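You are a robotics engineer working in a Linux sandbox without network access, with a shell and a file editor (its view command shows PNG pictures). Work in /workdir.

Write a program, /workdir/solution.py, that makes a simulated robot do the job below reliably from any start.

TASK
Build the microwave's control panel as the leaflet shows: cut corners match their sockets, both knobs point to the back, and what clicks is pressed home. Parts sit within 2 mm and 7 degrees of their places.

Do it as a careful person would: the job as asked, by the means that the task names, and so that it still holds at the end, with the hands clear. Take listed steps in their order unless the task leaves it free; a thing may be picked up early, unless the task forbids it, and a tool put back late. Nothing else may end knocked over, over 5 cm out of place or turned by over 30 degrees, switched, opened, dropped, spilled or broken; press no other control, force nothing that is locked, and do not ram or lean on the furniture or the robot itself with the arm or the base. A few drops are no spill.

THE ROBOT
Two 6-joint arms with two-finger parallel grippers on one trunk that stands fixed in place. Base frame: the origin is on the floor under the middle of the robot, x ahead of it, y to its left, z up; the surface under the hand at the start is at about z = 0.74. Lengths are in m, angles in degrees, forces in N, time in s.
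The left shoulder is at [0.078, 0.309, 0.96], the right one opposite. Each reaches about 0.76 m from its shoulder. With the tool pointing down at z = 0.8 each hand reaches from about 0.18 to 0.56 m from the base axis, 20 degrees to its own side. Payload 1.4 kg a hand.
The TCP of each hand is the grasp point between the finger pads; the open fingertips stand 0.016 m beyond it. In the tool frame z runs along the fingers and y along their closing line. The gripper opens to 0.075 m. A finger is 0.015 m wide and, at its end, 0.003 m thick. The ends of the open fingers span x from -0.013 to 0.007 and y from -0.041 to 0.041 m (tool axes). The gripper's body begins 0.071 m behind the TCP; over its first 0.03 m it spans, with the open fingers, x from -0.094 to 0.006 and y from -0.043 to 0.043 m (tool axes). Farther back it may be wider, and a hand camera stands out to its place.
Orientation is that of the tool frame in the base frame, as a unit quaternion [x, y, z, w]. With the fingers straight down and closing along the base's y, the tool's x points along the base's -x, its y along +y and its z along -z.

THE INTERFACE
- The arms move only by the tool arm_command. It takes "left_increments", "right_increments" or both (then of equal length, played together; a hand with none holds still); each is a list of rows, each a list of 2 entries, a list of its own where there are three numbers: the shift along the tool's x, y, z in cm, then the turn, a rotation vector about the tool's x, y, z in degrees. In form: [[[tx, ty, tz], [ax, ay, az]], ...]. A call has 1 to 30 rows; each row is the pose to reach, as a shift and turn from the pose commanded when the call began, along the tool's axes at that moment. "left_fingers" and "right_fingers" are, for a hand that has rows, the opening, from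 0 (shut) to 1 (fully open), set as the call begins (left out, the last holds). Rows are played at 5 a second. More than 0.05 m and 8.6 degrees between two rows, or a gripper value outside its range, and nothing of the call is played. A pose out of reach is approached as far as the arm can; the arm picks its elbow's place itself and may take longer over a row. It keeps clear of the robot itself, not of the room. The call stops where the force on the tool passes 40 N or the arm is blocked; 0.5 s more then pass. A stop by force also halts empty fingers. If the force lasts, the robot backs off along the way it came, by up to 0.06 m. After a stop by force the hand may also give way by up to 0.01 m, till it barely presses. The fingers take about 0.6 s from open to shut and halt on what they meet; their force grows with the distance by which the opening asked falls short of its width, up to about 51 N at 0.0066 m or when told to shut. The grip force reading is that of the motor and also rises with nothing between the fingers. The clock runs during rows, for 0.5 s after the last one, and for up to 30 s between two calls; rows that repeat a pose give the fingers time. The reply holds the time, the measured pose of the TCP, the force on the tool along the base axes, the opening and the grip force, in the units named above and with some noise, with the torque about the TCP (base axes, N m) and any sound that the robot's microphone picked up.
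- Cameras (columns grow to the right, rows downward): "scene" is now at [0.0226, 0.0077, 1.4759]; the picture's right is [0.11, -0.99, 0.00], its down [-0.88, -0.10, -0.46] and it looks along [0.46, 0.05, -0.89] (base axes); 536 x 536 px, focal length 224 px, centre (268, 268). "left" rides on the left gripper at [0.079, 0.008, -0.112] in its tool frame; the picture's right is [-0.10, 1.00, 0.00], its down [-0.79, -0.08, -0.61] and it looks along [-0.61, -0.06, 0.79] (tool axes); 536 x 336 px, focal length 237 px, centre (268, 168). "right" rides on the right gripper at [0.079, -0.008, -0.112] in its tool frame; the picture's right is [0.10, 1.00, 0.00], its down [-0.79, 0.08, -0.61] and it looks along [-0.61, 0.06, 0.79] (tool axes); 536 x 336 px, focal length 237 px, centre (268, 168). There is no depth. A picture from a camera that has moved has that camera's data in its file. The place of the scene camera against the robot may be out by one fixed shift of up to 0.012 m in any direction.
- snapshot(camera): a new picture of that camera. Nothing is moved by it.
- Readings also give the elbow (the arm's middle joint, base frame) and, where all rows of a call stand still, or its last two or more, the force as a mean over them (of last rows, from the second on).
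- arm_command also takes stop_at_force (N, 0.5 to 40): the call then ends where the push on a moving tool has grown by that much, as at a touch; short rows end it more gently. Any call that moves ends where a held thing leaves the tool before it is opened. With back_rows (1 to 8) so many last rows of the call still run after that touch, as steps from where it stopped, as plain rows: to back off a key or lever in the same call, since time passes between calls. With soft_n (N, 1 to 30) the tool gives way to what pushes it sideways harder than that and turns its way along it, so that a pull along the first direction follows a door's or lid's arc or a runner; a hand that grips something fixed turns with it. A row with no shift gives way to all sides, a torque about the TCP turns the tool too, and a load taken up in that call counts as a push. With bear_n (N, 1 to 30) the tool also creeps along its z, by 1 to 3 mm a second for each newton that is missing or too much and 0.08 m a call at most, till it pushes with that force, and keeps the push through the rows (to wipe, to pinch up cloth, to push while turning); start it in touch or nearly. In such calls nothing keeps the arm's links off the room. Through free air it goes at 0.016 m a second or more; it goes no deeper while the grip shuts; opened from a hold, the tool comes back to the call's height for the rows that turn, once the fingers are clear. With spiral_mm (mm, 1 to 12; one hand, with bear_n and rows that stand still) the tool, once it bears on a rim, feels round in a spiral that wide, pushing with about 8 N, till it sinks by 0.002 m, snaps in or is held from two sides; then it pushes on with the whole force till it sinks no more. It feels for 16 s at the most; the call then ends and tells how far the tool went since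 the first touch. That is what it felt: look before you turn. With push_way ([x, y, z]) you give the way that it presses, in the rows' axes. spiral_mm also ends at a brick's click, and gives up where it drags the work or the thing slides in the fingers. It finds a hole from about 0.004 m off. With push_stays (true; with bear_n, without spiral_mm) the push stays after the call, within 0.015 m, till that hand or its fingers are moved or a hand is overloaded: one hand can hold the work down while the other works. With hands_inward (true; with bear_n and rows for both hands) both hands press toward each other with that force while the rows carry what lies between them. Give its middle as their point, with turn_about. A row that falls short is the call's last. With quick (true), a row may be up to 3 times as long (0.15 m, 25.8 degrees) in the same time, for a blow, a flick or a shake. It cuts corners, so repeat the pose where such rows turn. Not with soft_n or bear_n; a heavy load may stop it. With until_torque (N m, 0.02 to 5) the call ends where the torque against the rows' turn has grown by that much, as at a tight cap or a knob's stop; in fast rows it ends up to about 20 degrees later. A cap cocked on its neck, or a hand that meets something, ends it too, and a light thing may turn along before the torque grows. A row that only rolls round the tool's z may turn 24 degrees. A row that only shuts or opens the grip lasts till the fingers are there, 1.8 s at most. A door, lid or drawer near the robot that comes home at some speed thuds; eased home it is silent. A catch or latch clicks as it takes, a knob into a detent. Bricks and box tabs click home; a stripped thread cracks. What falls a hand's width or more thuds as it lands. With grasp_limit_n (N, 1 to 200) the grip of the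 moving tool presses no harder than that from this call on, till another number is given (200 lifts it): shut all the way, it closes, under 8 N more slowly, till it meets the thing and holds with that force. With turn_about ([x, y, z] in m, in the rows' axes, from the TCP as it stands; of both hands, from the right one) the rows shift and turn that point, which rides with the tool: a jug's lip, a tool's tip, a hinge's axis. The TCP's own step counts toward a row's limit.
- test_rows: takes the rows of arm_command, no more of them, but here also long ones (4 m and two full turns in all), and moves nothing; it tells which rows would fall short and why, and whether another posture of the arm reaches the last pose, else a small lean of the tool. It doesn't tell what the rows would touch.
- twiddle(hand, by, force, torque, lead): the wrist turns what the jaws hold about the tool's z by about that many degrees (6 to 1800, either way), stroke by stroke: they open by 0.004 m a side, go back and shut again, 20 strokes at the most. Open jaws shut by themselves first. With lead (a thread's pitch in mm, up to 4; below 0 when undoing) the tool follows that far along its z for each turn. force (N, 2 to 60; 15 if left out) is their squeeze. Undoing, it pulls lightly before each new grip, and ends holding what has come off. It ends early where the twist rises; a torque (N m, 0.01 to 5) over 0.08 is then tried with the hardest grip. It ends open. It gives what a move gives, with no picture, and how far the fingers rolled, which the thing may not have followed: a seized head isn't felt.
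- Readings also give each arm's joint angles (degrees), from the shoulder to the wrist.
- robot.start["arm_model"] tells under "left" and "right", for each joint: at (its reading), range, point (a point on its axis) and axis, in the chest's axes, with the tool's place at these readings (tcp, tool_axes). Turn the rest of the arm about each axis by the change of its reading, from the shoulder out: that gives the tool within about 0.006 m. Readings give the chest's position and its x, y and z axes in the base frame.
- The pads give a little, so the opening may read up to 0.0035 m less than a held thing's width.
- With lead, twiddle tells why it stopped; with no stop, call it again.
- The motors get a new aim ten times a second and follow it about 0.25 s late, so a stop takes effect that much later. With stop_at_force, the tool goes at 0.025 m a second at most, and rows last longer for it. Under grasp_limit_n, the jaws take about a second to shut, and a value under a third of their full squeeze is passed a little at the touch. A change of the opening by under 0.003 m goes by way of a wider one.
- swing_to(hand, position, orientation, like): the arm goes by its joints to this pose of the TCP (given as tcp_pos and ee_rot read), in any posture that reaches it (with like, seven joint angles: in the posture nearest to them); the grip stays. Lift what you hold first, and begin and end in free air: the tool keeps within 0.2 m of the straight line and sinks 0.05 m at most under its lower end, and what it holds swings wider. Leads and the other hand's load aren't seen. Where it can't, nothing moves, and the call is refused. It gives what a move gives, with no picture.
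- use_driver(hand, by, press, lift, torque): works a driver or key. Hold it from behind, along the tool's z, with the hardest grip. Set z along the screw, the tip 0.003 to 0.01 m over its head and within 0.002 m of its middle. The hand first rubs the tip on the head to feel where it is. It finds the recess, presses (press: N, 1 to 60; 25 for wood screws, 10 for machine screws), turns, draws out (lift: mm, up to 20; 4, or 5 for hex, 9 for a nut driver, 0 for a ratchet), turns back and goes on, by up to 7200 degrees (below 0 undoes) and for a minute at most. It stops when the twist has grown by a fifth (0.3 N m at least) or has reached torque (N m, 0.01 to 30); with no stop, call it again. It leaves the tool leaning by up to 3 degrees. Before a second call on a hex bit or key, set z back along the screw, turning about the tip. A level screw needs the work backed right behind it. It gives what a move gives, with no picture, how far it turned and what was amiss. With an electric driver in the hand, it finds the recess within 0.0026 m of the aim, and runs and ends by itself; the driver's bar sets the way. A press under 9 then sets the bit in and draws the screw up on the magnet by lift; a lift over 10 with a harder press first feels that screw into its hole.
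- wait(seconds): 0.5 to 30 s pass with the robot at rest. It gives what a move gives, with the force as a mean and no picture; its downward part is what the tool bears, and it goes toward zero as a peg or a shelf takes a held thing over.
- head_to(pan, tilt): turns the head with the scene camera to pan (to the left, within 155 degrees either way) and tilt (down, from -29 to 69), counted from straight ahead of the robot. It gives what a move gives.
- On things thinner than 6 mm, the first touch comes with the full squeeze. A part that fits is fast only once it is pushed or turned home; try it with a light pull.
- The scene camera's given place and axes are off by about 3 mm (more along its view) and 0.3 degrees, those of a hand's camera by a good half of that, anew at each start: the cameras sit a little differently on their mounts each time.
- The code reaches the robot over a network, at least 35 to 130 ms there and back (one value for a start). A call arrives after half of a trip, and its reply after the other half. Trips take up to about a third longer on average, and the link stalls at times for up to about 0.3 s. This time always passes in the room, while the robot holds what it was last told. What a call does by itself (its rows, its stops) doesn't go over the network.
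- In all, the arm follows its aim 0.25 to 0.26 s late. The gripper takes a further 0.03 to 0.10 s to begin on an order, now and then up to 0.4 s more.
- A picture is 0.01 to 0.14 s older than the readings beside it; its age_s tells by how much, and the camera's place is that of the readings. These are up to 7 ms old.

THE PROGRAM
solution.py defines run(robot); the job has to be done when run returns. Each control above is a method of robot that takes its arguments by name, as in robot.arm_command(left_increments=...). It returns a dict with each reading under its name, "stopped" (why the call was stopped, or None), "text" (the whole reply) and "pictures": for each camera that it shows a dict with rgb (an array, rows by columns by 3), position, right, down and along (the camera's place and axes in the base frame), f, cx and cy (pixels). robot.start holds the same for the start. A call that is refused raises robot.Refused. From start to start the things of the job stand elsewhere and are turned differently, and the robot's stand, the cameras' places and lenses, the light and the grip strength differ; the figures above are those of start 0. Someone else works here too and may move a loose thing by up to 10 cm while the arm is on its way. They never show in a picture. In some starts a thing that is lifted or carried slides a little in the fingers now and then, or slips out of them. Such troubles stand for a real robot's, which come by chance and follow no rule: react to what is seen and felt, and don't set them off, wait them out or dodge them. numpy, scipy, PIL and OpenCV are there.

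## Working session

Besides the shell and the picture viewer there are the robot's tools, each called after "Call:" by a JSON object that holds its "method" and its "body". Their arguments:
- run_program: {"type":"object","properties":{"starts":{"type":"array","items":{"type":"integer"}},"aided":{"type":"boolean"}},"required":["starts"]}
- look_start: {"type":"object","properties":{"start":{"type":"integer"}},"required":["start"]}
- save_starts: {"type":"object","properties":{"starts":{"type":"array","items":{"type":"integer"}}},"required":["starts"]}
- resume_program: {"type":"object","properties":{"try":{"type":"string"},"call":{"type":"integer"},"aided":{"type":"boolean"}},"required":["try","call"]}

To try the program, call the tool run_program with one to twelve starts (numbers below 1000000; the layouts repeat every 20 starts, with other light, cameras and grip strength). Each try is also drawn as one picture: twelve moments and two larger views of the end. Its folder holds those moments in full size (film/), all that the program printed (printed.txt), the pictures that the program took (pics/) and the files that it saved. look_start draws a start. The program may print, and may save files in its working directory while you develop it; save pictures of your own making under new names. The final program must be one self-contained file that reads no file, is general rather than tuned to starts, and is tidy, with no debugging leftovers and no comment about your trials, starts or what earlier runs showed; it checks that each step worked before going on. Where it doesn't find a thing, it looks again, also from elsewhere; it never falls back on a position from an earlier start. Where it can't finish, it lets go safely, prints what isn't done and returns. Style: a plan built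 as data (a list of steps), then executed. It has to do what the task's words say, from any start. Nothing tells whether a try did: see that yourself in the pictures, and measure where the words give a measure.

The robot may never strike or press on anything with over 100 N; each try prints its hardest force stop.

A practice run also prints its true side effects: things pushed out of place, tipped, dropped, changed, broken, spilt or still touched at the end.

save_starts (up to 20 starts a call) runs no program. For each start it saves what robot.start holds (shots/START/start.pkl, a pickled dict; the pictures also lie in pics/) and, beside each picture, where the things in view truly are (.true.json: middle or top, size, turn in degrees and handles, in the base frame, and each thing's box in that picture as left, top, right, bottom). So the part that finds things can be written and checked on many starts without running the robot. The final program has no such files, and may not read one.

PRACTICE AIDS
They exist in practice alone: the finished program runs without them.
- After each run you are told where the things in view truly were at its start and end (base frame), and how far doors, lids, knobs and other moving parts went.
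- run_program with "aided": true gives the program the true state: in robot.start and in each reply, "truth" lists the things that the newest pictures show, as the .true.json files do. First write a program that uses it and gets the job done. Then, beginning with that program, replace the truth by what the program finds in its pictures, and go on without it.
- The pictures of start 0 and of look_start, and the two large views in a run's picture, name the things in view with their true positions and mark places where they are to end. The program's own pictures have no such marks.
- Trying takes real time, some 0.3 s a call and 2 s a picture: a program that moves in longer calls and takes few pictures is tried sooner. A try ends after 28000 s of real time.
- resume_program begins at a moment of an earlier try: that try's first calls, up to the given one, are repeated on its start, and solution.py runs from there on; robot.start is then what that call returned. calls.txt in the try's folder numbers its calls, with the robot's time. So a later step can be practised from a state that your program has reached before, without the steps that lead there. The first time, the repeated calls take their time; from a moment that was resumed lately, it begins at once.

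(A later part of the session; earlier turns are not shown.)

```bash
cd /workdir && cat src/g_seeing.py src/h_planning.py
```

```text
# ---------------------------------------------------------------- finding things in pictures

WORK_AREA = np.array([[175.0, -640.0], [815.0, 640.0]])


class Colours:
    """Sorts the pixels that show the free table, or something on it, by how they differ from the table around them.

    A white sheet that runs out over the table's back edge is the leaflet, and is left out.
    """

    def __init__(self, view, hidden):
        self.view = view
        ground = view.ground(view.grid(), 15.0)[..., :2]
        self.open = ((ground > WORK_AREA[0]) & (ground < WORK_AREA[1])).all(-1) & ~view.cover(view.blockers + hidden, 3)
        soft = cv2.GaussianBlur(view.tone, (0, 0), 0.7)
        bluish = self.open & (soft[..., 1] < np.percentile(soft[self.open][:, 1] if self.open.any() else 0, 30) + 0.1)
        usual = np.median(soft[bluish], 0) if bluish.any() else tone(RGB[0])
        plain = (self.open & (np.abs(soft - usual) < [0.6, 0.12, 0.06]).all(-1)).astype('f4')[..., None]
        table = ((cv2.blur(soft * plain, (61, 61)) + 0.03 * usual) / (cv2.blur(plain, (61, 61))[..., None] + 0.03))
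        light, warm, green = np.moveaxis(soft - table, -1, 0)
        neutral = (warm < 0.4) & (np.abs(green) < 0.3)
        classes = dict(red=green < -0.25, green=green > 0.42, warm=(warm > 0.36) & (green > -0.25) & (green < 0.3),
                       blue=warm < -0.25, white=neutral & (warm > 0.1) & (light > 0.03),
                       dark=neutral & (light < -0.1) & ((warm > 0.11) | (light < -0.75)))
        for contour in cv2.findContours((classes['white'] & self.open).astype('u1'), cv2.RETR_EXTERNAL, cv2.CHAIN_APPROX_NONE)[0]:
            if (ground[contour[:, 0, 1], contour[:, 0, 0], 0] > WORK_AREA[1, 0] - 12).sum() > 40:
                self.open = cv2.drawContours(self.open.astype('u1'), [contour], 0, 0, cv2.FILLED) > 0
        self.classes = {name: mask & self.open for name, mask in classes.items()}
        self.filled = self.open & (np.any(list(classes.values()), 0) | (warm > 0.12))
        across_fuse = cv2.morphologyEx(self.classes['warm'].astype('u1'), cv2.MORPH_CLOSE, np.ones((11, 11), 'u1')) > 0
        self.classes['warm'] |= across_fuse & self.open & (self.filled | (light > 0.1))

    def blobs(self, colour):
        """The pixels of each patch of that colour, with its holes filled."""
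        mask = cv2.morphologyEx(self.classes[colour].astype('u1'), cv2.MORPH_OPEN, np.ones((2, 2), 'u1'), anchor=(0, 0))
        mask = cv2.morphologyEx(mask, cv2.MORPH_CLOSE, np.ones((3, 3), 'u1'))
        for contour in cv2.findContours(mask, cv2.RETR_EXTERNAL, cv2.CHAIN_APPROX_SIMPLE)[0]:
            if cv2.contourArea(contour) > 14:
                patch = cv2.drawContours(np.zeros_like(mask), [contour], 0, 1, cv2.FILLED)
                yield np.argwhere(patch)[:, ::-1].astype(float)

    def agreement(self, kind, pose, blob=None):
        """The share of the part's outline that is in the open, and how well that share is filled; with a blob, by that alone and with bare table round it."""
        outline = self.view.cover([(kind.shape, inv(self.view.pose) @ pose)])
        uv = self.view.pixel(apply(pose, kind.shape.corners))
        seen = outline & self.open
        shown = seen.sum() / max(1, outline.sum()) * self.view.inside(uv, 0).mean()
        if not seen.any():
            return 0.0, 0.0
        inner = cv2.erode(seen.astype('u1'), np.ones((3, 3), 'u1')) > 0
        match = self.filled[inner if inner.any() else seen].mean()
        if blob is not None:
            near, far = (cv2.dilate(outline.astype('u1'), np.ones((n, n), 'u1')) > 0 for n in (5, 9))
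            fringe = far & ~near & self.open
            match *= near[blob[:, 1].astype(int), blob[:, 0].astype(int)].mean() * (1 - (self.filled & fringe).sum() / max(1, fringe.sum()))
        return shown, match


def best_placings(colours, kind, poses, shifts):
    """For each pose, its shift along the table at which the picture changes colour most as the part's edges would make it."""
    view, found = colours.view, []
    scale = np.array([0.7, 1.2, 1.2], 'f4')
    blur = max(0.8, 1.0 * view.focus / np.linalg.norm(poses[0][:3, 3] - view.pose[:3, 3]))
    soft = cv2.GaussianBlur(np.dstack([view.tone, colours.open.astype('f4')]), (0, 0), blur * 0.7)
    for pose in poses:
        edges = Edges(view, kind.shape, inv(view.pose) @ pose, margin=-400)
        chosen = np.flatnonzero(edges.painted)
        chosen = chosen[::len(chosen) // 130 + 1]
        if len(chosen) < 8:
            continue
        paints, normal = edges.paints[:, chosen], edges.normal[chosen]
        way = unit((tone(RGB)[paints[1]] - tone(RGB)[paints[0]]) * scale) * scale
        uv = view.project(edges.P[chosen] + (shifts @ view.pose[:3, :3])[:, None])
        after, before = sample(soft, uv + blur * normal), sample(soft, uv - blur * normal)
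        step = np.tanh(((after - before)[..., :3] * way).sum(2) / 0.25)
        score = np.where(view.inside(uv) & (np.minimum(after, before)[..., 3] > 0.9), step - 0.15, 0).mean(1)
        found.append((score.max(), frame(shifts[score.argmax()]) @ pose))
    return [pose for _, pose in sorted(found, key=lambda entry: -entry[0])]


def refit(view, kind, pose, blockers=(), reaches=(3, 2), height=0.4):
    """Fits a part that stands level, near that pose and within about so many mm of its height."""
    prior = knowledge(4, 4, height, 0.2, 0.2, 8)
    fit = fit_edges(view, kind.shape, inv(view.pose) @ pose, prior, blockers, reaches)
    if kind in KNOBS:
        fit = fit_edges(view, kind.shape, by_pointer(view, kind, fit.pose), prior, blockers, reaches)
        fit.pose = by_pointer(view, kind, fit.pose, 10)
    fit.pose = view.pose @ fit.pose
    return fit


def steepness(kind, T):
    """At what angle the camera looks down on the top of a part at T before it."""
    return np.degrees(np.arcsin(unit(inv(T)[:3, 3] - kind.top * UP)[2]))


def crosswise(eye):
    """How much a knob's pointer is foreshortened across its width for an eye at that place in the knob's frame."""
    return abs(eye[0]) / max(eye[2] - SMALL_KNOB.top, 1)


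def by_pointer(view, kind, T, within=180):
    """A knob's pose before the camera, turned along the dark line on its top; the line need not quite meet the middle."""
    if steepness(kind, T) < 11:
        return T
    line = np.array([(0, share * kind.size[0], kind.size[2]) for share in np.linspace(0.17, 0.42, 14)])

    def light(poses, *across):
        return np.array([sample(view.tone, view.project(apply(poses, line + [x, 0, 0])))[..., 0] for x in across])

    turned = T @ frame(yaw=np.arange(-within, within, 2.0))
    T = turned[np.median(light(turned, -2, 2).min(0) - light(turned, 0)[0], 1).argmax()]
    yaws, offsets, _ = lattice(np.arange(-9, 9, 0.5), np.arange(-1.5, 1.51, 0.1), [0]).T
    trials = T @ frame(yaw=yaws) @ frame(np.outer(offsets, [1, 0, 0]))
    score = light(trials, -1.7, 1.7).mean((0, 2)) - light(trials, -0.7, 0, 0.7).mean((0, 2))
    weights = np.exp(60 * score / max(score.max(), 0.05) - 0.5 * (offsets / (0.3 + 0.25 * crosswise(inv(T)[:3, 3]))) ** 2)
    return T @ frame(yaw=weights @ yaws / weights.sum())


def recognise(view, kind, pose, blockers=()):
    """Fits a part near a known pose by its edges alone, as glare can wash out its colour, and tries which way round it lies."""
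    edges = Edges(view, kind.shape, inv(view.pose) @ pose, view.blockers + list(blockers))
    if len(edges.uv) < 12:
        return Fit(pose, None)
    shifts = lattice(np.arange(-12, 12.1, 1.0), np.arange(-12, 12.1, 1.0), [0])
    uv = view.project(edges.P + (shifts @ view.pose[:3, :3])[:, None])
    soft = cv2.GaussianBlur(view.tone, (0, 0), 0.8)
    score = np.tanh(np.linalg.norm(sample(soft, uv + 1.2 * edges.normal) - sample(soft, uv - 1.2 * edges.normal), axis=2) / 0.25).mean(1)
    starts = [pose, *frame(shifts[score.argmax()]) @ pose @ frame(yaw=np.array([0, -7, 7] if kind is not FASCIA else [0]))]
    best = max((refit(view, kind, start, blockers, (4, 3, 2)) for start in starts), key=lambda fit: fit.support)
    if steepness(kind, inv(view.pose) @ pose) < 24:
        return refit(view, kind, best.pose, blockers, (3, 2, 2), 3.0)
    if kind in KNOBS:
        return best
    others = [refit(view, kind, best.pose @ frame(yaw=yaw), blockers) for yaw in range(90, int(kind.period), 90)]
    note('  recognise', kind.name, gap(pose, best.pose), best.support, [o.support for o in others])  #D
    return max([best, *others], key=lambda fit: fit.support + 0.02 * (fit is best))


def match(colours, kind, blob, height=0.0):
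    """The best reading of a blob as a part of that kind standing at that height, or None."""
    view = colours.view
    waist = height + 0.6 * min(kind.size[2], 22)
    points = view.ground(blob, waist)
    middle = np.r_[points[:, :2].mean(0), height]
    outline = np.argwhere(view.cover([(kind.shape, inv(view.pose) @ frame(middle))]))[:, ::-1]
    if not len(outline) or not (0.05 if kind is FASCIA else 0.22) < len(blob) / len(outline) < (4 if kind in (FASCIA, FUSE) else 2.3):
        return None
    middle[:2] += (middle[:2] - view.ground(outline, waist)[:, :2].mean(0)).clip(-6, 6)
    sight = middle - view.pose[:3, 3]
    axis = np.degrees(np.arctan2(sight[1], sight[0]))
    along, across, yaws = np.arange(-16, 11, 2.0), np.arange(-7.5, 8, 1.5), np.arange(0, kind.period, 360 if kind.round else 12)
    if kind is FASCIA:
        values, vectors = np.linalg.eigh(np.cov(points[:, :2].T))
        if values[1] < 15 ** 2:
            return None
        axis = np.degrees(np.arctan2(*vectors[::-1, 1]))
        (x, y), sides, angle = cv2.minAreaRect(points[:, :2].astype('f4'))
        axis = angle + 90 * round(wrap(axis - angle, 180) / 90)
        spare = max(15, 175 - max(sides) / 2)
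        middle, along, across = np.array([x, y, height]), np.arange(-spare, spare, 3), np.arange(-15, 16, 2.5)
        yaws = np.add.outer([0, 180], [-3, -1.5, 0, 1.5, 3]).ravel() + axis
    shifts = apply(frame(yaw=axis), [(x, y, 0) for x in along for y in across])
    best = None
    for pose in best_placings(colours, kind, frame(middle, yaw=yaws), shifts)[:3]:
        fit = refit(view, kind, pose)
        shown, agreement = colours.agreement(kind, fit.pose, blob)
        score = fit.support * agreement * min(1, shown / (0.45 if kind is FASCIA else 0.8))
        if best is None or score > best.score:
            best = Thing(kind, fit.pose, score, np.linalg.norm(fit.pose[:3, 3] - view.pose[:3, 3]))
    return best


class Bench:
    """What is known of the table: the arms' calibration, the board's place and the parts."""

    def __init__(self, robot):
        self.robot, self.sounds = robot, []
        self.arms = [Arm(robot, side, self.sounds) for side in ('left', 'right')]
        self.board, self.board_sigmas, self.covariance = None, (30, 30, 5), None
        self.things, self.missed, self.silent = [], {}, []
        self.rng = np.random.default_rng(0)

    def loose(self):
        return [thing for thing in self.things if not thing.fitted and all(arm.held is not thing for arm in self.arms)]

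    def lacks(self, kind):
        """How many parts of that kind are still to be fitted."""
        return 1 + (kind is SWITCH) - sum(thing.kind is kind for thing in self.things if thing not in self.loose())

    def forget(self, thing, near):
        """Strikes a thing off the list, noting where to look for it."""
        self.things.remove(thing)
        self.missed[thing.kind] = replace(thing, pose=near)

    def place_of(self, thing):
        return next((arm.pose @ arm.in_hand for arm in self.arms if arm.held is thing), thing.pose)

    def in_the_way(self, view, things):
        return [(thing.kind.shape, inv(view.pose) @ self.place_of(thing)) for thing in things]

    def around(self, view, thing):
        """What may hide some of a thing in that view: the board and the thing's neighbours."""
        place = self.place_of(thing)
        others = [other for other in self.things if other is not thing and other.kind is not BLOCK
                  and apart(self.place_of(other), place) < 90 + other.kind.size[0] / 2]
        return self.in_the_way(view, others) + [(shape, inv(view.pose) @ self.board) for shape in (BOARD, CLIPS) if apart(place, self.board) < 200]

    def look(self, arm, anchor=True, learn=True):
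        """A picture from that arm's camera, posed by the board where it shows and else by the arm's readings."""
        picture = arm.picture()
        hand = inv(arm.mount)
        view = View(picture, arm.pose @ arm.mount, [(fingers(arm.opening), hand), (palm(arm.opening), hand)])
        if self.board is None:
            self.board = self.spot_board(view)
        view.anchored = anchor and self.board is not None and self.anchor(arm, view, learn)
        view.to_arm = arm.pose @ arm.mount @ inv(view.pose)
        if not any(other.sightings for other in self.arms):
            self.board = None
        trace_view(self, arm, view)  #D
        return view

    def find_mount(self, arm):
        """Corrects the camera's given place on the hand by where it sees the fingers."""
        picture = arm.picture()
        hand, shape = inv(arm.given_mount), fingers(arm.opening, 1.5)
        view = View(picture, arm.pose @ arm.given_mount, [(palm(arm.opening), hand)])
        prior = carry_over(hand).T @ knowledge(1.5, 1.5, 3, 0.2, 0.2, 0.2) @ carry_over(hand)
        near = search_edges(view, shape, hand, np.linalg.inv(prior), self.rng)
        fit = fit_edges(view, shape, near, prior, reaches=(5, 3, 2.5), expected=hand, by_paint=True)
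        note('mount', arm.side, gap(arm.given_mount, inv(fit.pose)), fit.support)  #D
        if fit.support > 0.55:
            arm.given_mount = inv(fit.pose)
        return fit.support > 0.55

    @staticmethod
    def spot_board(view):
        """A first guess at the board's place, from a green patch of its size."""
        green = cv2.morphologyEx((view.tone[..., 2] > 0.3).astype('u1'), cv2.MORPH_CLOSE, np.ones((7, 7), 'u1'))
        for contour in sorted(cv2.findContours(green, cv2.RETR_EXTERNAL, cv2.CHAIN_APPROX_NONE)[0], key=cv2.contourArea)[:-4:-1]:
            (x, y), sides, angle = cv2.minAreaRect(view.ground(contour[:, 0], BOARD_TOP)[:, :2].astype('f4'))
            if 260 < max(sides) < 400 and 35 < min(sides) < 110:
                return frame([x, y, BOARD_TOP], yaw=wrap(angle + 90 * (sides[1] > sides[0]) + 90, 180) - 90)
        return None

    def doubt(self, arm):
        """The covariance of a nudge of the arm's camera, as its calibration has it."""
        first = len(ERROR_SIGMAS) * self.arms.index(arm)
        own = slice(first, first + len(ERROR_SIGMAS))
        spread = np.diag(ERROR_SIGMAS ** 2) if self.covariance is None else self.covariance[own, own]
        J = gap(arm.pose @ arm.mount, arm.camera_for(arm.q, arm.aim, arm.errors + 1e-3 * np.eye(len(ERROR_SIGMAS)))) / 1e-3
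        return 2 * J.T @ spread @ J + np.diag([1, 1, 1, 0.25, 0.25, 0.25]) ** 2

    def anchor(self, arm, view, learn):
        T = inv(view.pose) @ self.board
        lids = [thing for thing in self.things if thing.fitted and thing.kind is FASCIA]
        shape = PANEL if lids else BOARD
        blockers = self.in_the_way(view, [thing for thing in self.things if thing not in lids and apart(self.place_of(thing), self.board) < 260])
        edges = Edges(view, shape, T, view.blockers + blockers)
        if len(edges.uv) < 100 or np.median(edges.P[:, 2]) > 400:
            return False
        across = carry_over(inv(T))
        spread = across @ self.doubt(arm) @ across.T
        if not any(other.sightings for other in self.arms):
            spread = np.diag([12, 12, 15, 4, 4, 3]) ** 2
        elif not arm.sightings:
            spread += np.diag([15, 15, 0, 0, 0, 3]) ** 2
        vague = np.median((edges.J @ spread * edges.J).sum(1)) > 2.5 ** 2
        for attempt in range(5 if vague else 2):
            near = search_edges(view, shape, T, spread * (1 if vague else 4), self.rng, blockers) if vague or attempt else T
            fit = fit_edges(view, shape, near, np.linalg.inv(spread), blockers, (4, 3, 2.5) if vague else (4, 2.5), T, True)
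            if fit.support > (0.55 if vague or attempt else 0.45):
                break
        else:
            note('no anchor', arm.side, fit.support, fit.count)  #D
            return False
        note('anchor', arm.side, len(arm.sightings), attempt, fit.support, fit.count, gap(arm.pose, self.board @ inv(fit.pose) @ inv(arm.mount)))  #D
        if learn and not lids and (not arm.sightings or np.abs(arm.q - arm.sightings[-1][0]).max() > 6):
            across = carry_over(fit.pose)
            spread = across @ np.linalg.inv(fit.information + 1e-3 * np.eye(6)) @ across.T + np.diag([0.3, 0.3, 0.3, 0.1, 0.1, 0.1]) ** 2
            arm.sightings.append((arm.q, arm.aim, inv(fit.pose), np.linalg.inv(np.linalg.cholesky(spread))))
            del arm.sightings[12:-30]
            self.board, self.covariance = calibrate(self.arms, self.board, self.board_sigmas, 4 if len(arm.sightings) < 6 else 1)
        view.pose = self.board @ inv(fit.pose)
        return True

    def colours(self, view):
        busy = [thing for thing in self.things if thing not in self.loose()]
        T = inv(view.pose) @ self.board
        return Colours(view, [(BOARD, T), (BOLT_TABS, T)] + self.in_the_way(view, busy))

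    def survey(self, view):
        """Brings the list of loose things up to date."""
        colours = self.colours(view)
        eye = view.pose[:3, 3]
        for thing in self.loose():
            if not self.lacks(thing.kind):
                thing.score = min(thing.score, 0.3)
            if np.linalg.norm(thing.pose[:3, 3] - eye) < 1.3 * max(thing.distance, 300):
                shown, filled = colours.agreement(thing.kind, thing.pose)
                if shown > (0.3 if thing.kind is FASCIA else 0.7) and filled < (0.6 if thing.kind is FASCIA else 0.2):
                    note('gone', thing.kind.name, thing.pose[:2, 3])  #D
                    self.forget(thing, thing.pose)
        known, found = self.loose(), []
        for colour in colours.classes:
            for blob in colours.blobs(colour):
                spot = frame(view.ground(blob.mean(0), 10.0))
                distance = np.linalg.norm(spot[:3, 3] - eye)
                there = [thing for thing in known if covers(thing, spot, 8)]
                if distance > 560 or any(thing.score > 0.72 and thing.distance < 1.35 * distance for thing in there):
                    continue
                readings = [match(colours, kind, blob) for kind in KINDS if kind.colour == colour and self.lacks(kind)]
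                best = max(filter(None, readings), key=lambda thing: thing.score, default=None)
                if best is not None and best.score > 0.42 and (np.abs(best.pose[:2, 3] - WORK_AREA.mean(0)) < np.ptp(WORK_AREA, axis=0) / 2 - 8).all():
                    note('  saw', best.kind.name, best.pose[:2, 3], yaw_of(best.pose), best.distance, [r.score for r in readings if r])  #D
                    found.append(best)
        found.sort(key=lambda thing: -thing.score * thing.kind.size[:2].prod() ** 0.2)
        kept = []
        for thing in found:
            if not any(clash(thing, other) for other in kept) and self.enter(thing):
                kept.append(thing)
                if thing.kind is BLOCK:
                    kept += self.find_fuse(view, thing)
        return colours

    def enter(self, new):
        """Takes a sighting into the list, unless a better one stands in its place."""
        rivals = [thing for thing in self.loose() if clash(thing, new)]
        if any(worth(thing) > worth(new) for thing in rivals):
            return False
        self.things = [thing for thing in self.things if thing not in rivals] + [new]
        return True

    def find_fuse(self, view, block):
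        fit = refit(view, FUSE, level(block.pose, block.pose[2, 3] + GROOVE))
        note('  fuse', fit.support, gap(block.pose, fit.pose))  #D
        self.things = [thing for thing in self.things if thing.fitted or thing.kind is not FUSE or apart(thing.pose, block.pose) > 30
                       or thing not in self.loose()]
        if fit.support < 0.45 or not self.lacks(FUSE):
            return []
        self.things.append(Thing(FUSE, fit.pose, block.score, block.distance))
        return self.things[-1:]


def worth(thing):
    return thing.score * thing.kind.size[:2].prod() ** 0.15 / max(thing.distance, 200) ** 0.7


def covers(thing, spot, margin):
    return (np.abs((inv(thing.pose) @ spot)[:2, 3]) < thing.kind.size[:2] / 2 + margin).all()


def clash(a, b):
    if {a.kind, b.kind} == {FUSE, BLOCK} and abs(a.pose[2, 3] - b.pose[2, 3]) > GROOVE / 2:
        return False
    return covers(a, b.pose, b.kind.size[:2].min() / 2 - 3) and covers(b, a.pose, a.kind.size[:2].max() / 2)\
        or covers(b, a.pose, a.kind.size[:2].min() / 2 - 3) and covers(a, b.pose, b.kind.size[:2].max() / 2)


# ---------------------------------------------------------------- planning moves

CELL, GRID_CORNER, GRID_SIZE = 1.0, np.array([0.0, -800.0]), (900, 1600)


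class Terrain:
    """The height of what stands on the table, each thing widened by a margin."""

    def __init__(self, board, placed, margin=4.0):
        self.heights = np.zeros(GRID_SIZE, 'f4')
        fixed = [] if board is None else [(shape, board) for shape in (BOARD, CLIPS, BOLT_TABS)]
        solids = [apply(T, np.vstack(solid[:2])) for shape, T in [*fixed, *placed] for solid in shape.solids]
        for corners in sorted(solids, key=lambda corners: corners[:, 2].max()):
            outline = (corners[:, None, :2] + disc(2 * margin, corners=8)).reshape(-1, 2)
            cells = np.round((outline - GRID_CORNER)[:, ::-1] / CELL * 8).astype('i4')
            cv2.fillConvexPoly(self.heights, cv2.convexHull(cells), float(corners[:, 2].max()), shift=3)

    def under(self, points):
        cells = np.round((points[..., :2] - GRID_CORNER) / CELL).astype(int).clip(0, np.array(GRID_SIZE) - 1)
        return self.heights[cells[..., 0], cells[..., 1]]

    def clearance(self, T, points, table=0.0):
        """How far the points of a body at these poses stay above the things, or above the bare table taken at that height."""
        world = apply(T, points)
        heights = self.under(world)
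        return (world[..., 2] - np.where(heights > 0, heights, table)).min(-1)


def lattice(*axes):
    return np.stack(np.meshgrid(*axes), -1).reshape(-1, 3).astype(float)


CAMERA_POINTS = [(x, y, z) for x, z in ((74, -106), (88, -103), (102, -121), (84, -137)) for y in (-20, 0, 20)]
HAND_POINTS = np.vstack([CAMERA_POINTS, lattice([10, 30, 50], [-8, 8], [-108]),
                         lattice([-100, -70, -40, -15, 8], [-46, -23, 0, 23, 46], [-64]), lattice([-75, -12], [-30, 30], [-150, -220])])
FINGER_POINTS = np.array([(x, y, z) for z, back, front, thick in ((16, -7, 5, 3.3), (8, -12, 5.5, 4.3), (0, -17, 6, 5.3), (-14, -26, 7, 7),
                          (-26, -41, 7, 12), (-38, -56, 7, 17), (-52, -73, 7, 22))
                          for x in (back, (back + front) / 2, front) for y in (0, thick)], float)
PAD = np.array([(x, 0, z) for z in range(16, 0, -1) for x in np.linspace(-7 - 0.62 * (16 - z), 4.6, 12)])


def finger_points(opening):
    half = FINGER_POINTS + [0, opening / 2, 0]
    return np.vstack([half, half * [1, -1, 1]])


def hand_points(opening):
    return np.vstack([HAND_POINTS, finger_points(opening)])


def foot_points(kind):
    width, depth = kind.size[:2]
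    return lattice(np.linspace(-width / 2, width / 2, int(width / 11) + 2), np.linspace(-depth / 2, depth / 2, int(depth / 11) + 2), [0])


def travel(arm, goal, terrain, opening=None, headroom=26.0):
    """Goes to a pose by the joints, bowed out where the hand would come near the trunk and raised where it or its load would come near something."""
    if arm.leeway(goal) < -4:
        raise Trouble(f'the {arm.side} arm does not reach there')
    ends = np.array([arm.joints, arm.joints_at(goal)])
    count = int(np.abs(ends[1] - ends[0]).max()) + 2
    points = hand_points(arm.opening) if opening is None else np.vstack([hand_points(arm.opening), hand_points(opening)])
    if arm.held is not None:
        foot = foot_points(arm.held.kind)
        points = np.vstack([points, apply(arm.in_hand, foot), apply(arm.in_hand, foot + arm.held.kind.size[2] * UP)])
    points = (points[:, None] + [(0, 0, 0), (7, 7, 0), (-7, -7, 0), (7, -7, 0), (-7, 7, 0)]).reshape(-1, 3)
    for bow in (0, 8, 16, 28):
        path = np.linspace(*ends, count) + np.outer(np.sin(np.linspace(0, np.pi, count)), [0, 0.6, -1, 0.4, 0, 0]) * bow
        path[:, 2] = np.maximum(path[:, 2], min(ends[:, 2].min(), 45))
        path = np.vstack([lifted(path, lift_over(terrain, arm, path, points, headroom)), ends[1]])
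        roomy = arm.room(path).min() > min(15, arm.room(ends).min() - 3)
        if (roomy or bow == 28) and arm.allows(path[np.linspace(0, count, 13).astype(int)[1:]]):
            return arm.follow(path, opening)
    raise Trouble(f'the {arm.side} arm has no clear way there')


def lift_over(terrain, arm, path, points, headroom):
    """How far to raise the hand along a path so that its points clear the terrain by the headroom, and by half of it near the ends."""
    along = np.r_[0, np.cumsum(np.linalg.norm(np.diff(apply(arm.pose_at(path), points[::20]), axis=0), axis=2).max(1))]
    wanted = np.minimum(headroom, 13 + 0.5 * np.minimum(along, along[-1] - along))
    lift = np.zeros(len(path))
    for _ in range(3):
        lift += np.maximum(0, wanted - terrain.clearance(arm.pose_at(lifted(path, lift)), points))
        lift = (lift - 0.4 * np.maximum(0, np.abs(along - along[:, None]) - 25)).max(1).clip(0, 160)
    return lift


def lifted(joints, height):
    """The joint angles with the hand raised by about that height from the shoulder, keeping its direction."""
    reach = UPPER_ARM * np.sin(np.radians(joints[:, 1])) + FOREARM * np.sin(np.radians(joints[:, 1] + joints[:, 2] - FOREARM_BEND))
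    angle = np.degrees(height / np.maximum(reach, 150))
    joints = joints + np.outer(angle, [0, -1, 0, 1, 0, 0])
    joints[:, 3] = np.minimum(joints[:, 3], JOINT_HIGH[3] - 5)
    return joints
```

```bash
cd /workdir && cat src/i_routes.py src/l_job.py src/m_run.py
```

```text
# ---------------------------------------------------------------- choosing grips and places to change grip

PITCHES = (-20, -6, 8, 16, 23, 30, 37, 43, 48, 53)
SPOTS = lattice(np.arange(250, 680, 40), np.arange(-440, 441, 40), [0])
HOP, HOVER = 1.0, 45.0


def grasp(grip, pitch):
    """The tool pose, in the part's frame, with the pads about the grip's point and the fingertips at their height."""
    R = pointing(grip.heading, pitch)
    pad = PAD @ R.T
    lowest = pad[:, 2].min()
    middle = pad[pad[:, 2] < lowest + 6].mean(0)
    middle += grip.short * turn(2, grip.heading)[:, 0]
    return frame([grip.x - middle[0], -middle[1], grip.tip - lowest], R)


def far_grips(kind):
    """Grips that gain reach by taking a part high up and short of its middle; they are light, so as not to squeeze it away."""
    margin = max(7, 0.2 * kind.size[:2].min() + 3.5) if kind.period == 360 else 7
    return [replace(grip, tip=tip, seats=False, short=short, squeeze=12)
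            for grip, neighbour in zip(kind.grips, kind.grips[1:] + kind.grips[:1]) if kind not in (FUSE, FASCIA)
            for short in {*np.linspace(0, 4 if kind.round else max(0, neighbour.width / 2 - margin), 3)}
            for tip in {max(kind.top - depth, grip.tip) for depth in (4.5, 7, 9.5, 12)}]


def flattest(grip):
    """The greatest pitch at which the hand's camera stays off the table."""
    return max(pitch for pitch in np.arange(45, 62, 0.25) if apply(grasp(grip, pitch), HAND_POINTS)[:, 2].min() > 1.2)


def skews(kind, grip):
    """By which angles the fingers may be set askew; they turn the part as they shut."""
    if kind.round:
        return np.array([0] if grip.seats else [0, -10, 10])
    return np.array([0] if kind in (FUSE, FASCIA) or grip.short else [0, -10, 10, -20, 20, -32, 32])


def strain(arm, T, opening, terrain):
    """What it costs to have the hand at these poses; infinite where it is out of reach or would touch something."""
    cost = np.full(len(T), np.inf)
    index = np.flatnonzero(arm.leeway(T) > 3)
    T = T[index]
    leeway = np.minimum(arm.leeway(T), arm.leeway(raised(T, 30)) + 3)
    body = terrain.clearance(T, HAND_POINTS, -2)
    pitch = np.degrees(np.arcsin(-T[:, 2, 0]))
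    room = np.minimum(arm.room(arm.joints_at(T)), arm.room(arm.joints_at(raised(T, HOVER))))
    cramped = np.maximum(0, 230 - apart(T @ frame(-WRIST_TO_TCP), arm.root)) / 100 + np.maximum(0, 1.2 - room / 25)
    clear = (leeway > 3) & (body > 3) & (room > 3) & (terrain.clearance(T, finger_points(opening), -4) > 0)
    cost[index[clear]] = (((pitch - 19) / 42) ** 2 + np.maximum(0, 1 - leeway / 18) + np.maximum(0, 1 - body / 20) + cramped)[clear]
    return cost


@dataclass(eq=False)
class Hold:
    """A way to hold a part: the arm, the tool's pose in the part's frame, the grip and the cost of going on from there."""
    arm: Arm
    tool: np.ndarray
    grip: Grip
    onward: float = np.inf

    @property
    def pitch(self):
        return np.degrees(np.arcsin(-self.tool[2, 0]))

    @property
    def skew(self):
        return abs(wrap(yaw_of(self.tool @ frame(yaw=90)) + 90 - self.grip.heading, 180))

    @property
    def seats(self):
        """Whether the part can be seated this way; from a flatter hand the camera sees too little."""
        return self.grip.seats and self.pitch < 46

    def likeness(self, other):
        return (other.arm is self.arm and other.grip == self.grip) * (0.4 + 0.4 * (abs(other.pitch - self.pitch) < 4))


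class Ground:
    """The table as it is for one part: what else stands there, and the spots where the part could be set down."""

    def __init__(self, bench, kind, others):
        self.kind = kind
        self.table, self.sockets, self.room = (Terrain(bench.board, others, margin) for margin in (3.0, 0.5, 16.0))

    def free_spots(self):
        spots = frame(SPOTS[:, None], yaw=np.arange(0, self.kind.period, 30)).reshape(-1, 4, 4)
        feet = apply(spots, foot_points(self.kind))
        return spots[((self.room.under(feet) == 0) & (feet[..., 0] > 215) & (feet[..., 0] < 710) & (np.abs(feet[..., 1]) < 520)).all(1)]

    def staging(self, hold, spots):
        tool = raised(hold.tool, max(0, 2 - apply(hold.tool, HAND_POINTS)[:, 2].min()))
        return strain(hold.arm, spots @ tool, min(hold.grip.width + 0.9 * hold.grip.room, FULL_OPENING), self.table)

    def hidden(self, pose, camera):
        """Whether something stands between the camera and the part."""
        line = np.linspace(apply(pose, [0, 0, 0.7 * min(self.kind.size[2], 22)]), camera[:3, 3], 40)
        return (line[:, 2] < self.sockets.under(line)).any()

    def rests(self, hold, origin, spots=None, onward=0.0):
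        """The best spots to set the held part down: cost, pose and that it is no seat."""
        spots = self.free_spots() if spots is None else spots
        costs = self.staging(hold, spots) + onward + apart(spots, origin) / 1000
        return [(costs[i], spots[i], False) for i in np.argsort(costs)[:12] if np.isfinite(costs[i])]


class Routes(Ground):
    """The cheapest ways to bring a part to one of its seats, setting it down on the table to change grip where that helps.

    With no seats given, any free spot is the goal.
    """

    def __init__(self, bench, kind, others, seats=np.empty((0, 4, 4))):
        super().__init__(bench, kind, others)
        self.arms, self.seats, self.spots, self.from_spot = bench.arms, seats, None, None
        self.holds = [Hold(arm, grasp(grip, pitch), grip) for arm in bench.arms for grip in kind.grips for pitch in PITCHES]
        for hold in self.holds:
            hold.onward = self.seating(hold).min(initial=np.inf)

    def seating(self, hold):
        """The cost of each seat with this hold. The fuse is let go on top of its clips, and a knob's pointer should be easy to read."""
        tools = raised(self.seats, 6 * (self.kind is FUSE)) @ hold.tool
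        room, price = (11, 3.0) if self.kind in KEYS else (7, 0.0 if self.kind is FUSE else 1.4)
        tight = self.table.clearance(tools, finger_points(hold.grip.width + room)) < 0
        vague = 0.45 * crosswise((hold.tool @ hold.arm.given_mount)[:3, 3]) ** 2 * (self.kind in KNOBS)
        return 1.5 * strain(hold.arm, tools, hold.grip.width + 2.5, self.sockets) + price * tight + (vague if hold.seats else np.inf)

    def widen(self):
        """Adds the ways that lead over the table."""
        if self.spots is not None:
            return
        self.spots = self.free_spots()
        costs = np.array([self.staging(hold, self.spots) for hold in self.holds])
        onward = np.array([hold.onward for hold in self.holds])
        for _ in range(4):
            self.from_spot = HOP + (costs + onward[:, None]).min(0, initial=np.inf if len(self.seats) else 0)
            onward = np.minimum(onward, (costs + self.from_spot).min(1, initial=np.inf))
        for hold, cost in zip(self.holds, onward):
            hold.onward = cost

    def far_holds(self, thing):
        tools = [(grasp(grip, pitch), grip) for grip in far_grips(self.kind) for pitch in flattest(grip) - np.array([0, 2, 5, 10])]
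        holds = [Hold(arm, tool, grip) for arm in self.arms for tool, grip in tools
                 if arm.leeway(thing.pose @ frame(yaw=skews(self.kind, grip)) @ tool).max() > 0]
        for hold in holds:
            hold.onward = (self.staging(hold, self.spots) + self.from_spot).min(initial=np.inf)
            hold.onward += 60 / (self.kind.top - hold.grip.tip) ** 2 + hold.grip.short / 18
        return holds

    def picks(self, thing):
        """Ways to take the part up, the best first: cost, hold and opening. Rarer ways are weighed only where the plain ones are poor."""
        found = self.takes(thing, self.holds)
        if not found or found[0][0] > HOP + 0.3:
            self.widen()
            found = self.takes(thing, self.holds)
        if not found or found[0][0] > HOP + 2.2:
            found = self.takes(thing, self.holds + self.far_holds(thing))
        return found

    def takes(self, thing, holds):
        """Prices these holds at a few skews and openings."""
        found, pose, kind = [], thing.pose, self.kind
        for hold in (hold for hold in holds if np.isfinite(hold.onward)):
            for skew in skews(kind, hold.grip):
                tool, askew = frame(yaw=skew) @ hold.tool, 0 if kind.round else abs(skew)
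                for room, price in ((1, 0), (0.7, 0.3), (0.45, 0.8)) if hold.arm.leeway(pose @ tool) > 3 else ():
                    opening = min(hold.grip.width + room * hold.grip.room + 0.3 * askew, FULL_OPENING)
                    cost = strain(hold.arm, (pose @ tool)[None], opening, self.table)[0] + price + (askew / 9) ** 1.3
                    cost += 0.7 * self.hidden(pose, pose @ tool @ hold.arm.given_mount) + sum(map(hold.likeness, thing.tried))
                    found.append((cost + hold.onward, Hold(hold.arm, tool, hold.grip), opening))
        return sorted((entry for entry in found if np.isfinite(entry[0])), key=lambda entry: entry[0])

    def puts(self, hold, origin):
        """Where to take the held part, the best first: cost, pose and whether that is a seat."""
        found = [(cost, pose, True) for cost, pose in zip(self.seating(hold), self.seats) if np.isfinite(cost)]
        if not found or min(entry[0] for entry in found) > HOP + 0.6:
            self.widen()
            found += self.rests(hold, origin, self.spots, self.from_spot)
        return sorted(found, key=lambda entry: entry[0])


# ---------------------------------------------------------------- the job

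PLAN = [
    Step(FUSE, -18, 5.1, 9.8, onto_clips, press=(0, 0, 6)),
    Step(BUZZER, 50, 0, RIM, into_socket, press=(0, 0, 13)),
    Step(RELAY, -74, 0, RIM, into_socket, press=(0, 0, 16.5)),
    Step(DISPLAY, -114, 0, RIM, into_socket, press=(0, 0, 17)),
    Step(TIMER, 14, 0, RIM, into_socket),
    Step(SELECTOR, -44, 0, RIM, into_socket),
    Step(SWITCH, 74, 0, RIM, into_socket, press=(0, 0, 15.5)),
    Step(SWITCH, 98, 0, RIM, into_socket, press=(0, 0, 15.5)),
    Step(PLUNGER, 126, 0, RIM, into_socket),
    Step(START_KEY, 98, 9, 13.4, over_peg, plug=(12, 20)),
    Step(STOP_KEY, 74, 9, 13.4, over_peg, plug=(12, 20)),
    Step(FASCIA, 0, 7.5, 18, onto_posts, press=(-15, 0, 16)),
    Step(BEZEL, -114, 20.4, 23.5, into_socket, press=(0, 0, 3.4), plug=(42.8, 18.3)),
    Step(SMALL_KNOB, -44, 24.5, 34, over_peg, press=(0, 0, 17), plug=(6, 6)),
    Step(LARGE_KNOB, 14, 24.5, 34, over_peg, press=(0, 0, 17), plug=(6, 6)),
]
COVER = [step.kind for step in PLAN].index(FASCIA)


def look_at(bench, spot, wanted):
    """Surveys a spot on the table from close by and from several sides, until something that is wanted shows."""
    for view in views_of(bench, level(spot), 260, (0, 45, -45)):
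        bench.survey(view)
        if wanted():
            return


def find(bench, kind):
    """The likeliest loose part of that kind; if none is known, it is looked for where it was last, among surplus sightings, and everywhere."""
    def candidates():
        return [thing for thing in bench.loose() if thing.kind is kind]

    def enough():
        return sum(thing.score > 0.6 for thing in candidates()) >= bench.lacks(kind)

    lost = bench.missed.pop(kind, None)
    if lost is not None and (lost.tried or not enough()) and not search(bench, kind, lost.pose) and not enough():
        look_at(bench, lost.pose, enough)
    for thing in sorted(bench.loose(), key=worth):
        if not candidates() and sum(other.kind is thing.kind for other in bench.loose()) > bench.lacks(thing.kind):
            thing.score = min(thing.score, 0.3)
            look_at(bench, thing.pose, candidates)
    if not candidates():
        look_around(bench, 10, candidates)
    spots = [*bench.board @ frame(lattice([0, -110, 110], [0], [0])), *frame(lattice([350, 650], np.arange(-400, 401, 200), [0]), yaw=-90)]
    for spot in sorted(spots, key=lambda spot: apart(spot, bench.board if lost is None else lost.pose)):
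        if not candidates():
            search(bench, kind, spot)
    if not candidates():
        raise Missing(f'the {kind.name} is nowhere to be seen')
    return max(candidates(), key=worth)


def clear_the_way(bench, thing, seats):
    """Moves aside the loose part that stands most in the way of the hand."""
    movable = [other for other in bench.loose() if other is not thing and other.kind.grips and apart(other.pose, thing.pose) < 280]
    routes = Routes(bench, thing.kind, placed(other for other in bench.things if other not in (thing, *movable)), seats)
    ways = fallen_picks(bench, thing, routes.sockets) if thing.askew else routes.picks(thing)
    if not ways or not movable:
        bench.forget(thing, thing.pose)
        raise Trouble(f'no hand can take the {thing.kind.name}')
    _, hold, opening = ways[0]
    blocker = min(movable, key=lambda other: Terrain(None, placed([other])).clearance(thing.pose @ hold.tool, hand_points(opening))
                  + apart(other.pose, thing.pose) / 1000)
    routes = Routes(bench, blocker.kind, others_than(bench, blocker) + [(ELBOW_ROOM, level(thing.pose @ hold.tool))])
    hold = pick(bench, blocker, routes.picks(blocker))
    put(bench, hold, first_reachable(hold, routes.puts(hold, blocker.pose))[0])


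def bring(bench, step):
    """Takes a part to its seat, righting it and changing grip on the table as often as needed."""
    seats, thing = step.seats(bench.board), None
    for _ in range(7):
        thing = thing if thing in bench.things else find(bench, step.kind)
        routes = Routes(bench, step.kind, others_than(bench, thing), seats)
        if tilt_of(thing.pose) < 20 and (ways := routes.picks(thing)):
            hold = pick(bench, thing, ways)
            pose, is_seat = first_reachable(hold, routes.puts(hold, thing.pose))
            if is_seat:
                return seat(bench, hold, step, pose)
            put(bench, hold, pose)
        elif thing.askew and (ways := fallen_picks(bench, thing, routes.sockets)):
            set_down(bench, pick(bench, thing, ways))
        else:
            clear_the_way(bench, thing, seats)
    raise Trouble(f'the {step.kind.name} comes no nearer to its seat')


def free_hand(bench, arm):
    if arm.held is not None and arm.opening > EMPTY:
        arm.relax()
        rise(arm, 25)
        grip = min(arm.held.kind.grips, key=lambda grip: abs(grip.width - arm.opening))
        set_down(bench, Hold(arm, inv(arm.in_hand), grip))
    elif arm.held is not None:
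        bench.forget(arm.held, arm.pose @ arm.in_hand)
        arm.held = None
    if terrain_of(bench).clearance(arm.pose, hand_points(arm.opening)) < 15:
        arm.grip(min(arm.opening + 6, FULL_OPENING))
        rise(arm, 35)
    arm.realign()


def recover(bench):
    """Gets the hands empty and clear after trouble, and tells whether they are empty."""
    for arm in bench.arms:
        for _ in range(4):
            try:
                free_hand(bench, arm)
                break
            except Trouble as trouble:
                print(f'While freeing the {arm.side} hand: {trouble}.')
                note('TROUBLE', 'in recovery:', trouble)  #D
    return all(arm.held is None for arm in bench.arms)


def fitted_in(bench, step):
    return next((thing for thing in bench.things if thing.fitted and thing.kind is step.kind
                 and apart(thing.pose, step.seats(bench.board)[0]) < 5), None)


def sits_right(step, thing, pose, support):
    miss = np.abs(gap(thing.pose, pose))
    if thing.kind is FUSE:
        return support > 0.55 and miss[0] < 2.5
    turned = miss[5] > (5.5 if thing.kind in KNOBS else 6.5)
    return support > 0.55 and np.hypot(*miss[:2]) < 1.8 and miss[2] < 2.6 and np.hypot(*miss[3:5]) < 5.5 and not turned


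def examine(bench, step, thing):
    """How far a part in its seat is off. If a look from several sides bears out that it sits wrong, it counts as loose again."""
    arm = min(bench.arms, key=lambda arm: apart(arm.pose, thing.pose))
    views = [bench.look(arm, learn=False)] if apart(arm.pose, thing.pose) < 45 else []
    pose, support = how_it_sits(bench, views, step, thing) if views else (thing.pose, 0.0)
    if not sits_right(step, thing, pose, support):
        views = list(views_of(bench, raised(thing.pose, 12), 185, (-40, 40)))
        pose, support = how_it_sits(bench, views, step, thing)
    if not sits_right(step, thing, pose, support):
        thing.fitted, thing.askew, thing.pose = False, True, pose
        if support < 0.55:
            bench.forget(thing, pose)
        raise Trouble(f'the {thing.kind.name} does not sit right')
    return gap(thing.pose, pose)


def unlatched(bench):
    """How many of the fitted parts that click are not clicked home."""
    return sum(step.press is not None and fitted_in(bench, step) is not None for step in PLAN) - clicks(bench) - len(bench.silent)


def latch_fuse(bench, step, fuse):
    """Presses the fuse in once it is seen to lie between the end stops. If nothing ever clicks, the clips are empty."""
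    for _ in range(3):
        examine(bench, step, fuse)
        for _ in range(3):
            centre_fuse(bench, fuse)
            if abs(examine(bench, step, fuse)[1]) < 0.7:
                break
        poke(bench, fuse, step.press)
        if unlatched(bench) <= 0 and abs(examine(bench, step, fuse)[1]) < 1.5:
            return
    if unlatched(bench) > 0:
        bench.forget(fuse, fuse.pose)
    raise Trouble('the fuse does not go home')


def make_fast(bench, step):
    """Checks a part that has been let go and presses it till it clicks, and after it any neighbour that was heard to come out."""
    thing = fitted_in(bench, step)
    if thing.kind is FUSE:
        latch_fuse(bench, step, thing)
    elif step.press is None or thing.kind in KNOBS:
        examine(bench, step, thing)
    covered = fitted_in(bench, PLAN[COVER]) is not None
    for other in sorted(PLAN[COVER:] if covered else PLAN, key=lambda other: abs(other.x - step.x)):
        if unlatched(bench) > 0 and other.press is not None and fitted_in(bench, other) is not None:
            examine(bench, other, fitted_in(bench, other))
            poke(bench, fitted_in(bench, other), other.press)
    if unlatched(bench) > 0:
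        note('NOTE UNLATCHED')  #D
        bench.silent += [step.kind] * unlatched(bench)


def review(bench, steps):
    """Goes over the parts that merely rest in their seats, as the hands may have brushed them since."""
    for step in steps:
        if step.press is None or step.kind in KNOBS or fitted_in(bench, step) is None:
            carry_out(bench, step)


def carry_out(bench, step):
    for _ in range(7):
        try:
            if fitted_in(bench, step) is None:
                if step is PLAN[COVER]:
                    review(bench, PLAN[:COVER])
                bring(bench, step)
            make_fast(bench, step)
            return
        except Trouble as trouble:
            print(f'Taking up the {step.kind.name} again: {trouble}.')
            note('TROUBLE', trouble)  #D
            if not recover(bench) or isinstance(trouble, Missing):
                break
    raise Trouble(f'the {step.kind.name} could not be fitted')


def withdraw(bench):
    """Empties the hands and takes them clear of the work."""
    recover(bench)
    for arm in bench.arms:
        with suppress(Trouble):
            park(bench, arm)


def run(robot):
    bench = Bench(robot)
    try:
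        take_bearings(bench)
        look_around(bench)
        checkpoint(bench)  #D
        for step in PLAN:
            carry_out(bench, step)
            checkpoint(bench)  #D
        review(bench, PLAN[COVER:])
    except Trouble as trouble:
        print(f'Giving up: {trouble}.')
    withdraw(bench)
    undone = [f'the {step.kind.name} is not fitted' for step in PLAN if fitted_in(bench, step) is None]
    undone += [f'a click is missing after fitting the {kind.name}' for kind in bench.silent]
    print('Not done: ' + '; '.join(undone) + '.' if undone else 'The panel is built.')
```

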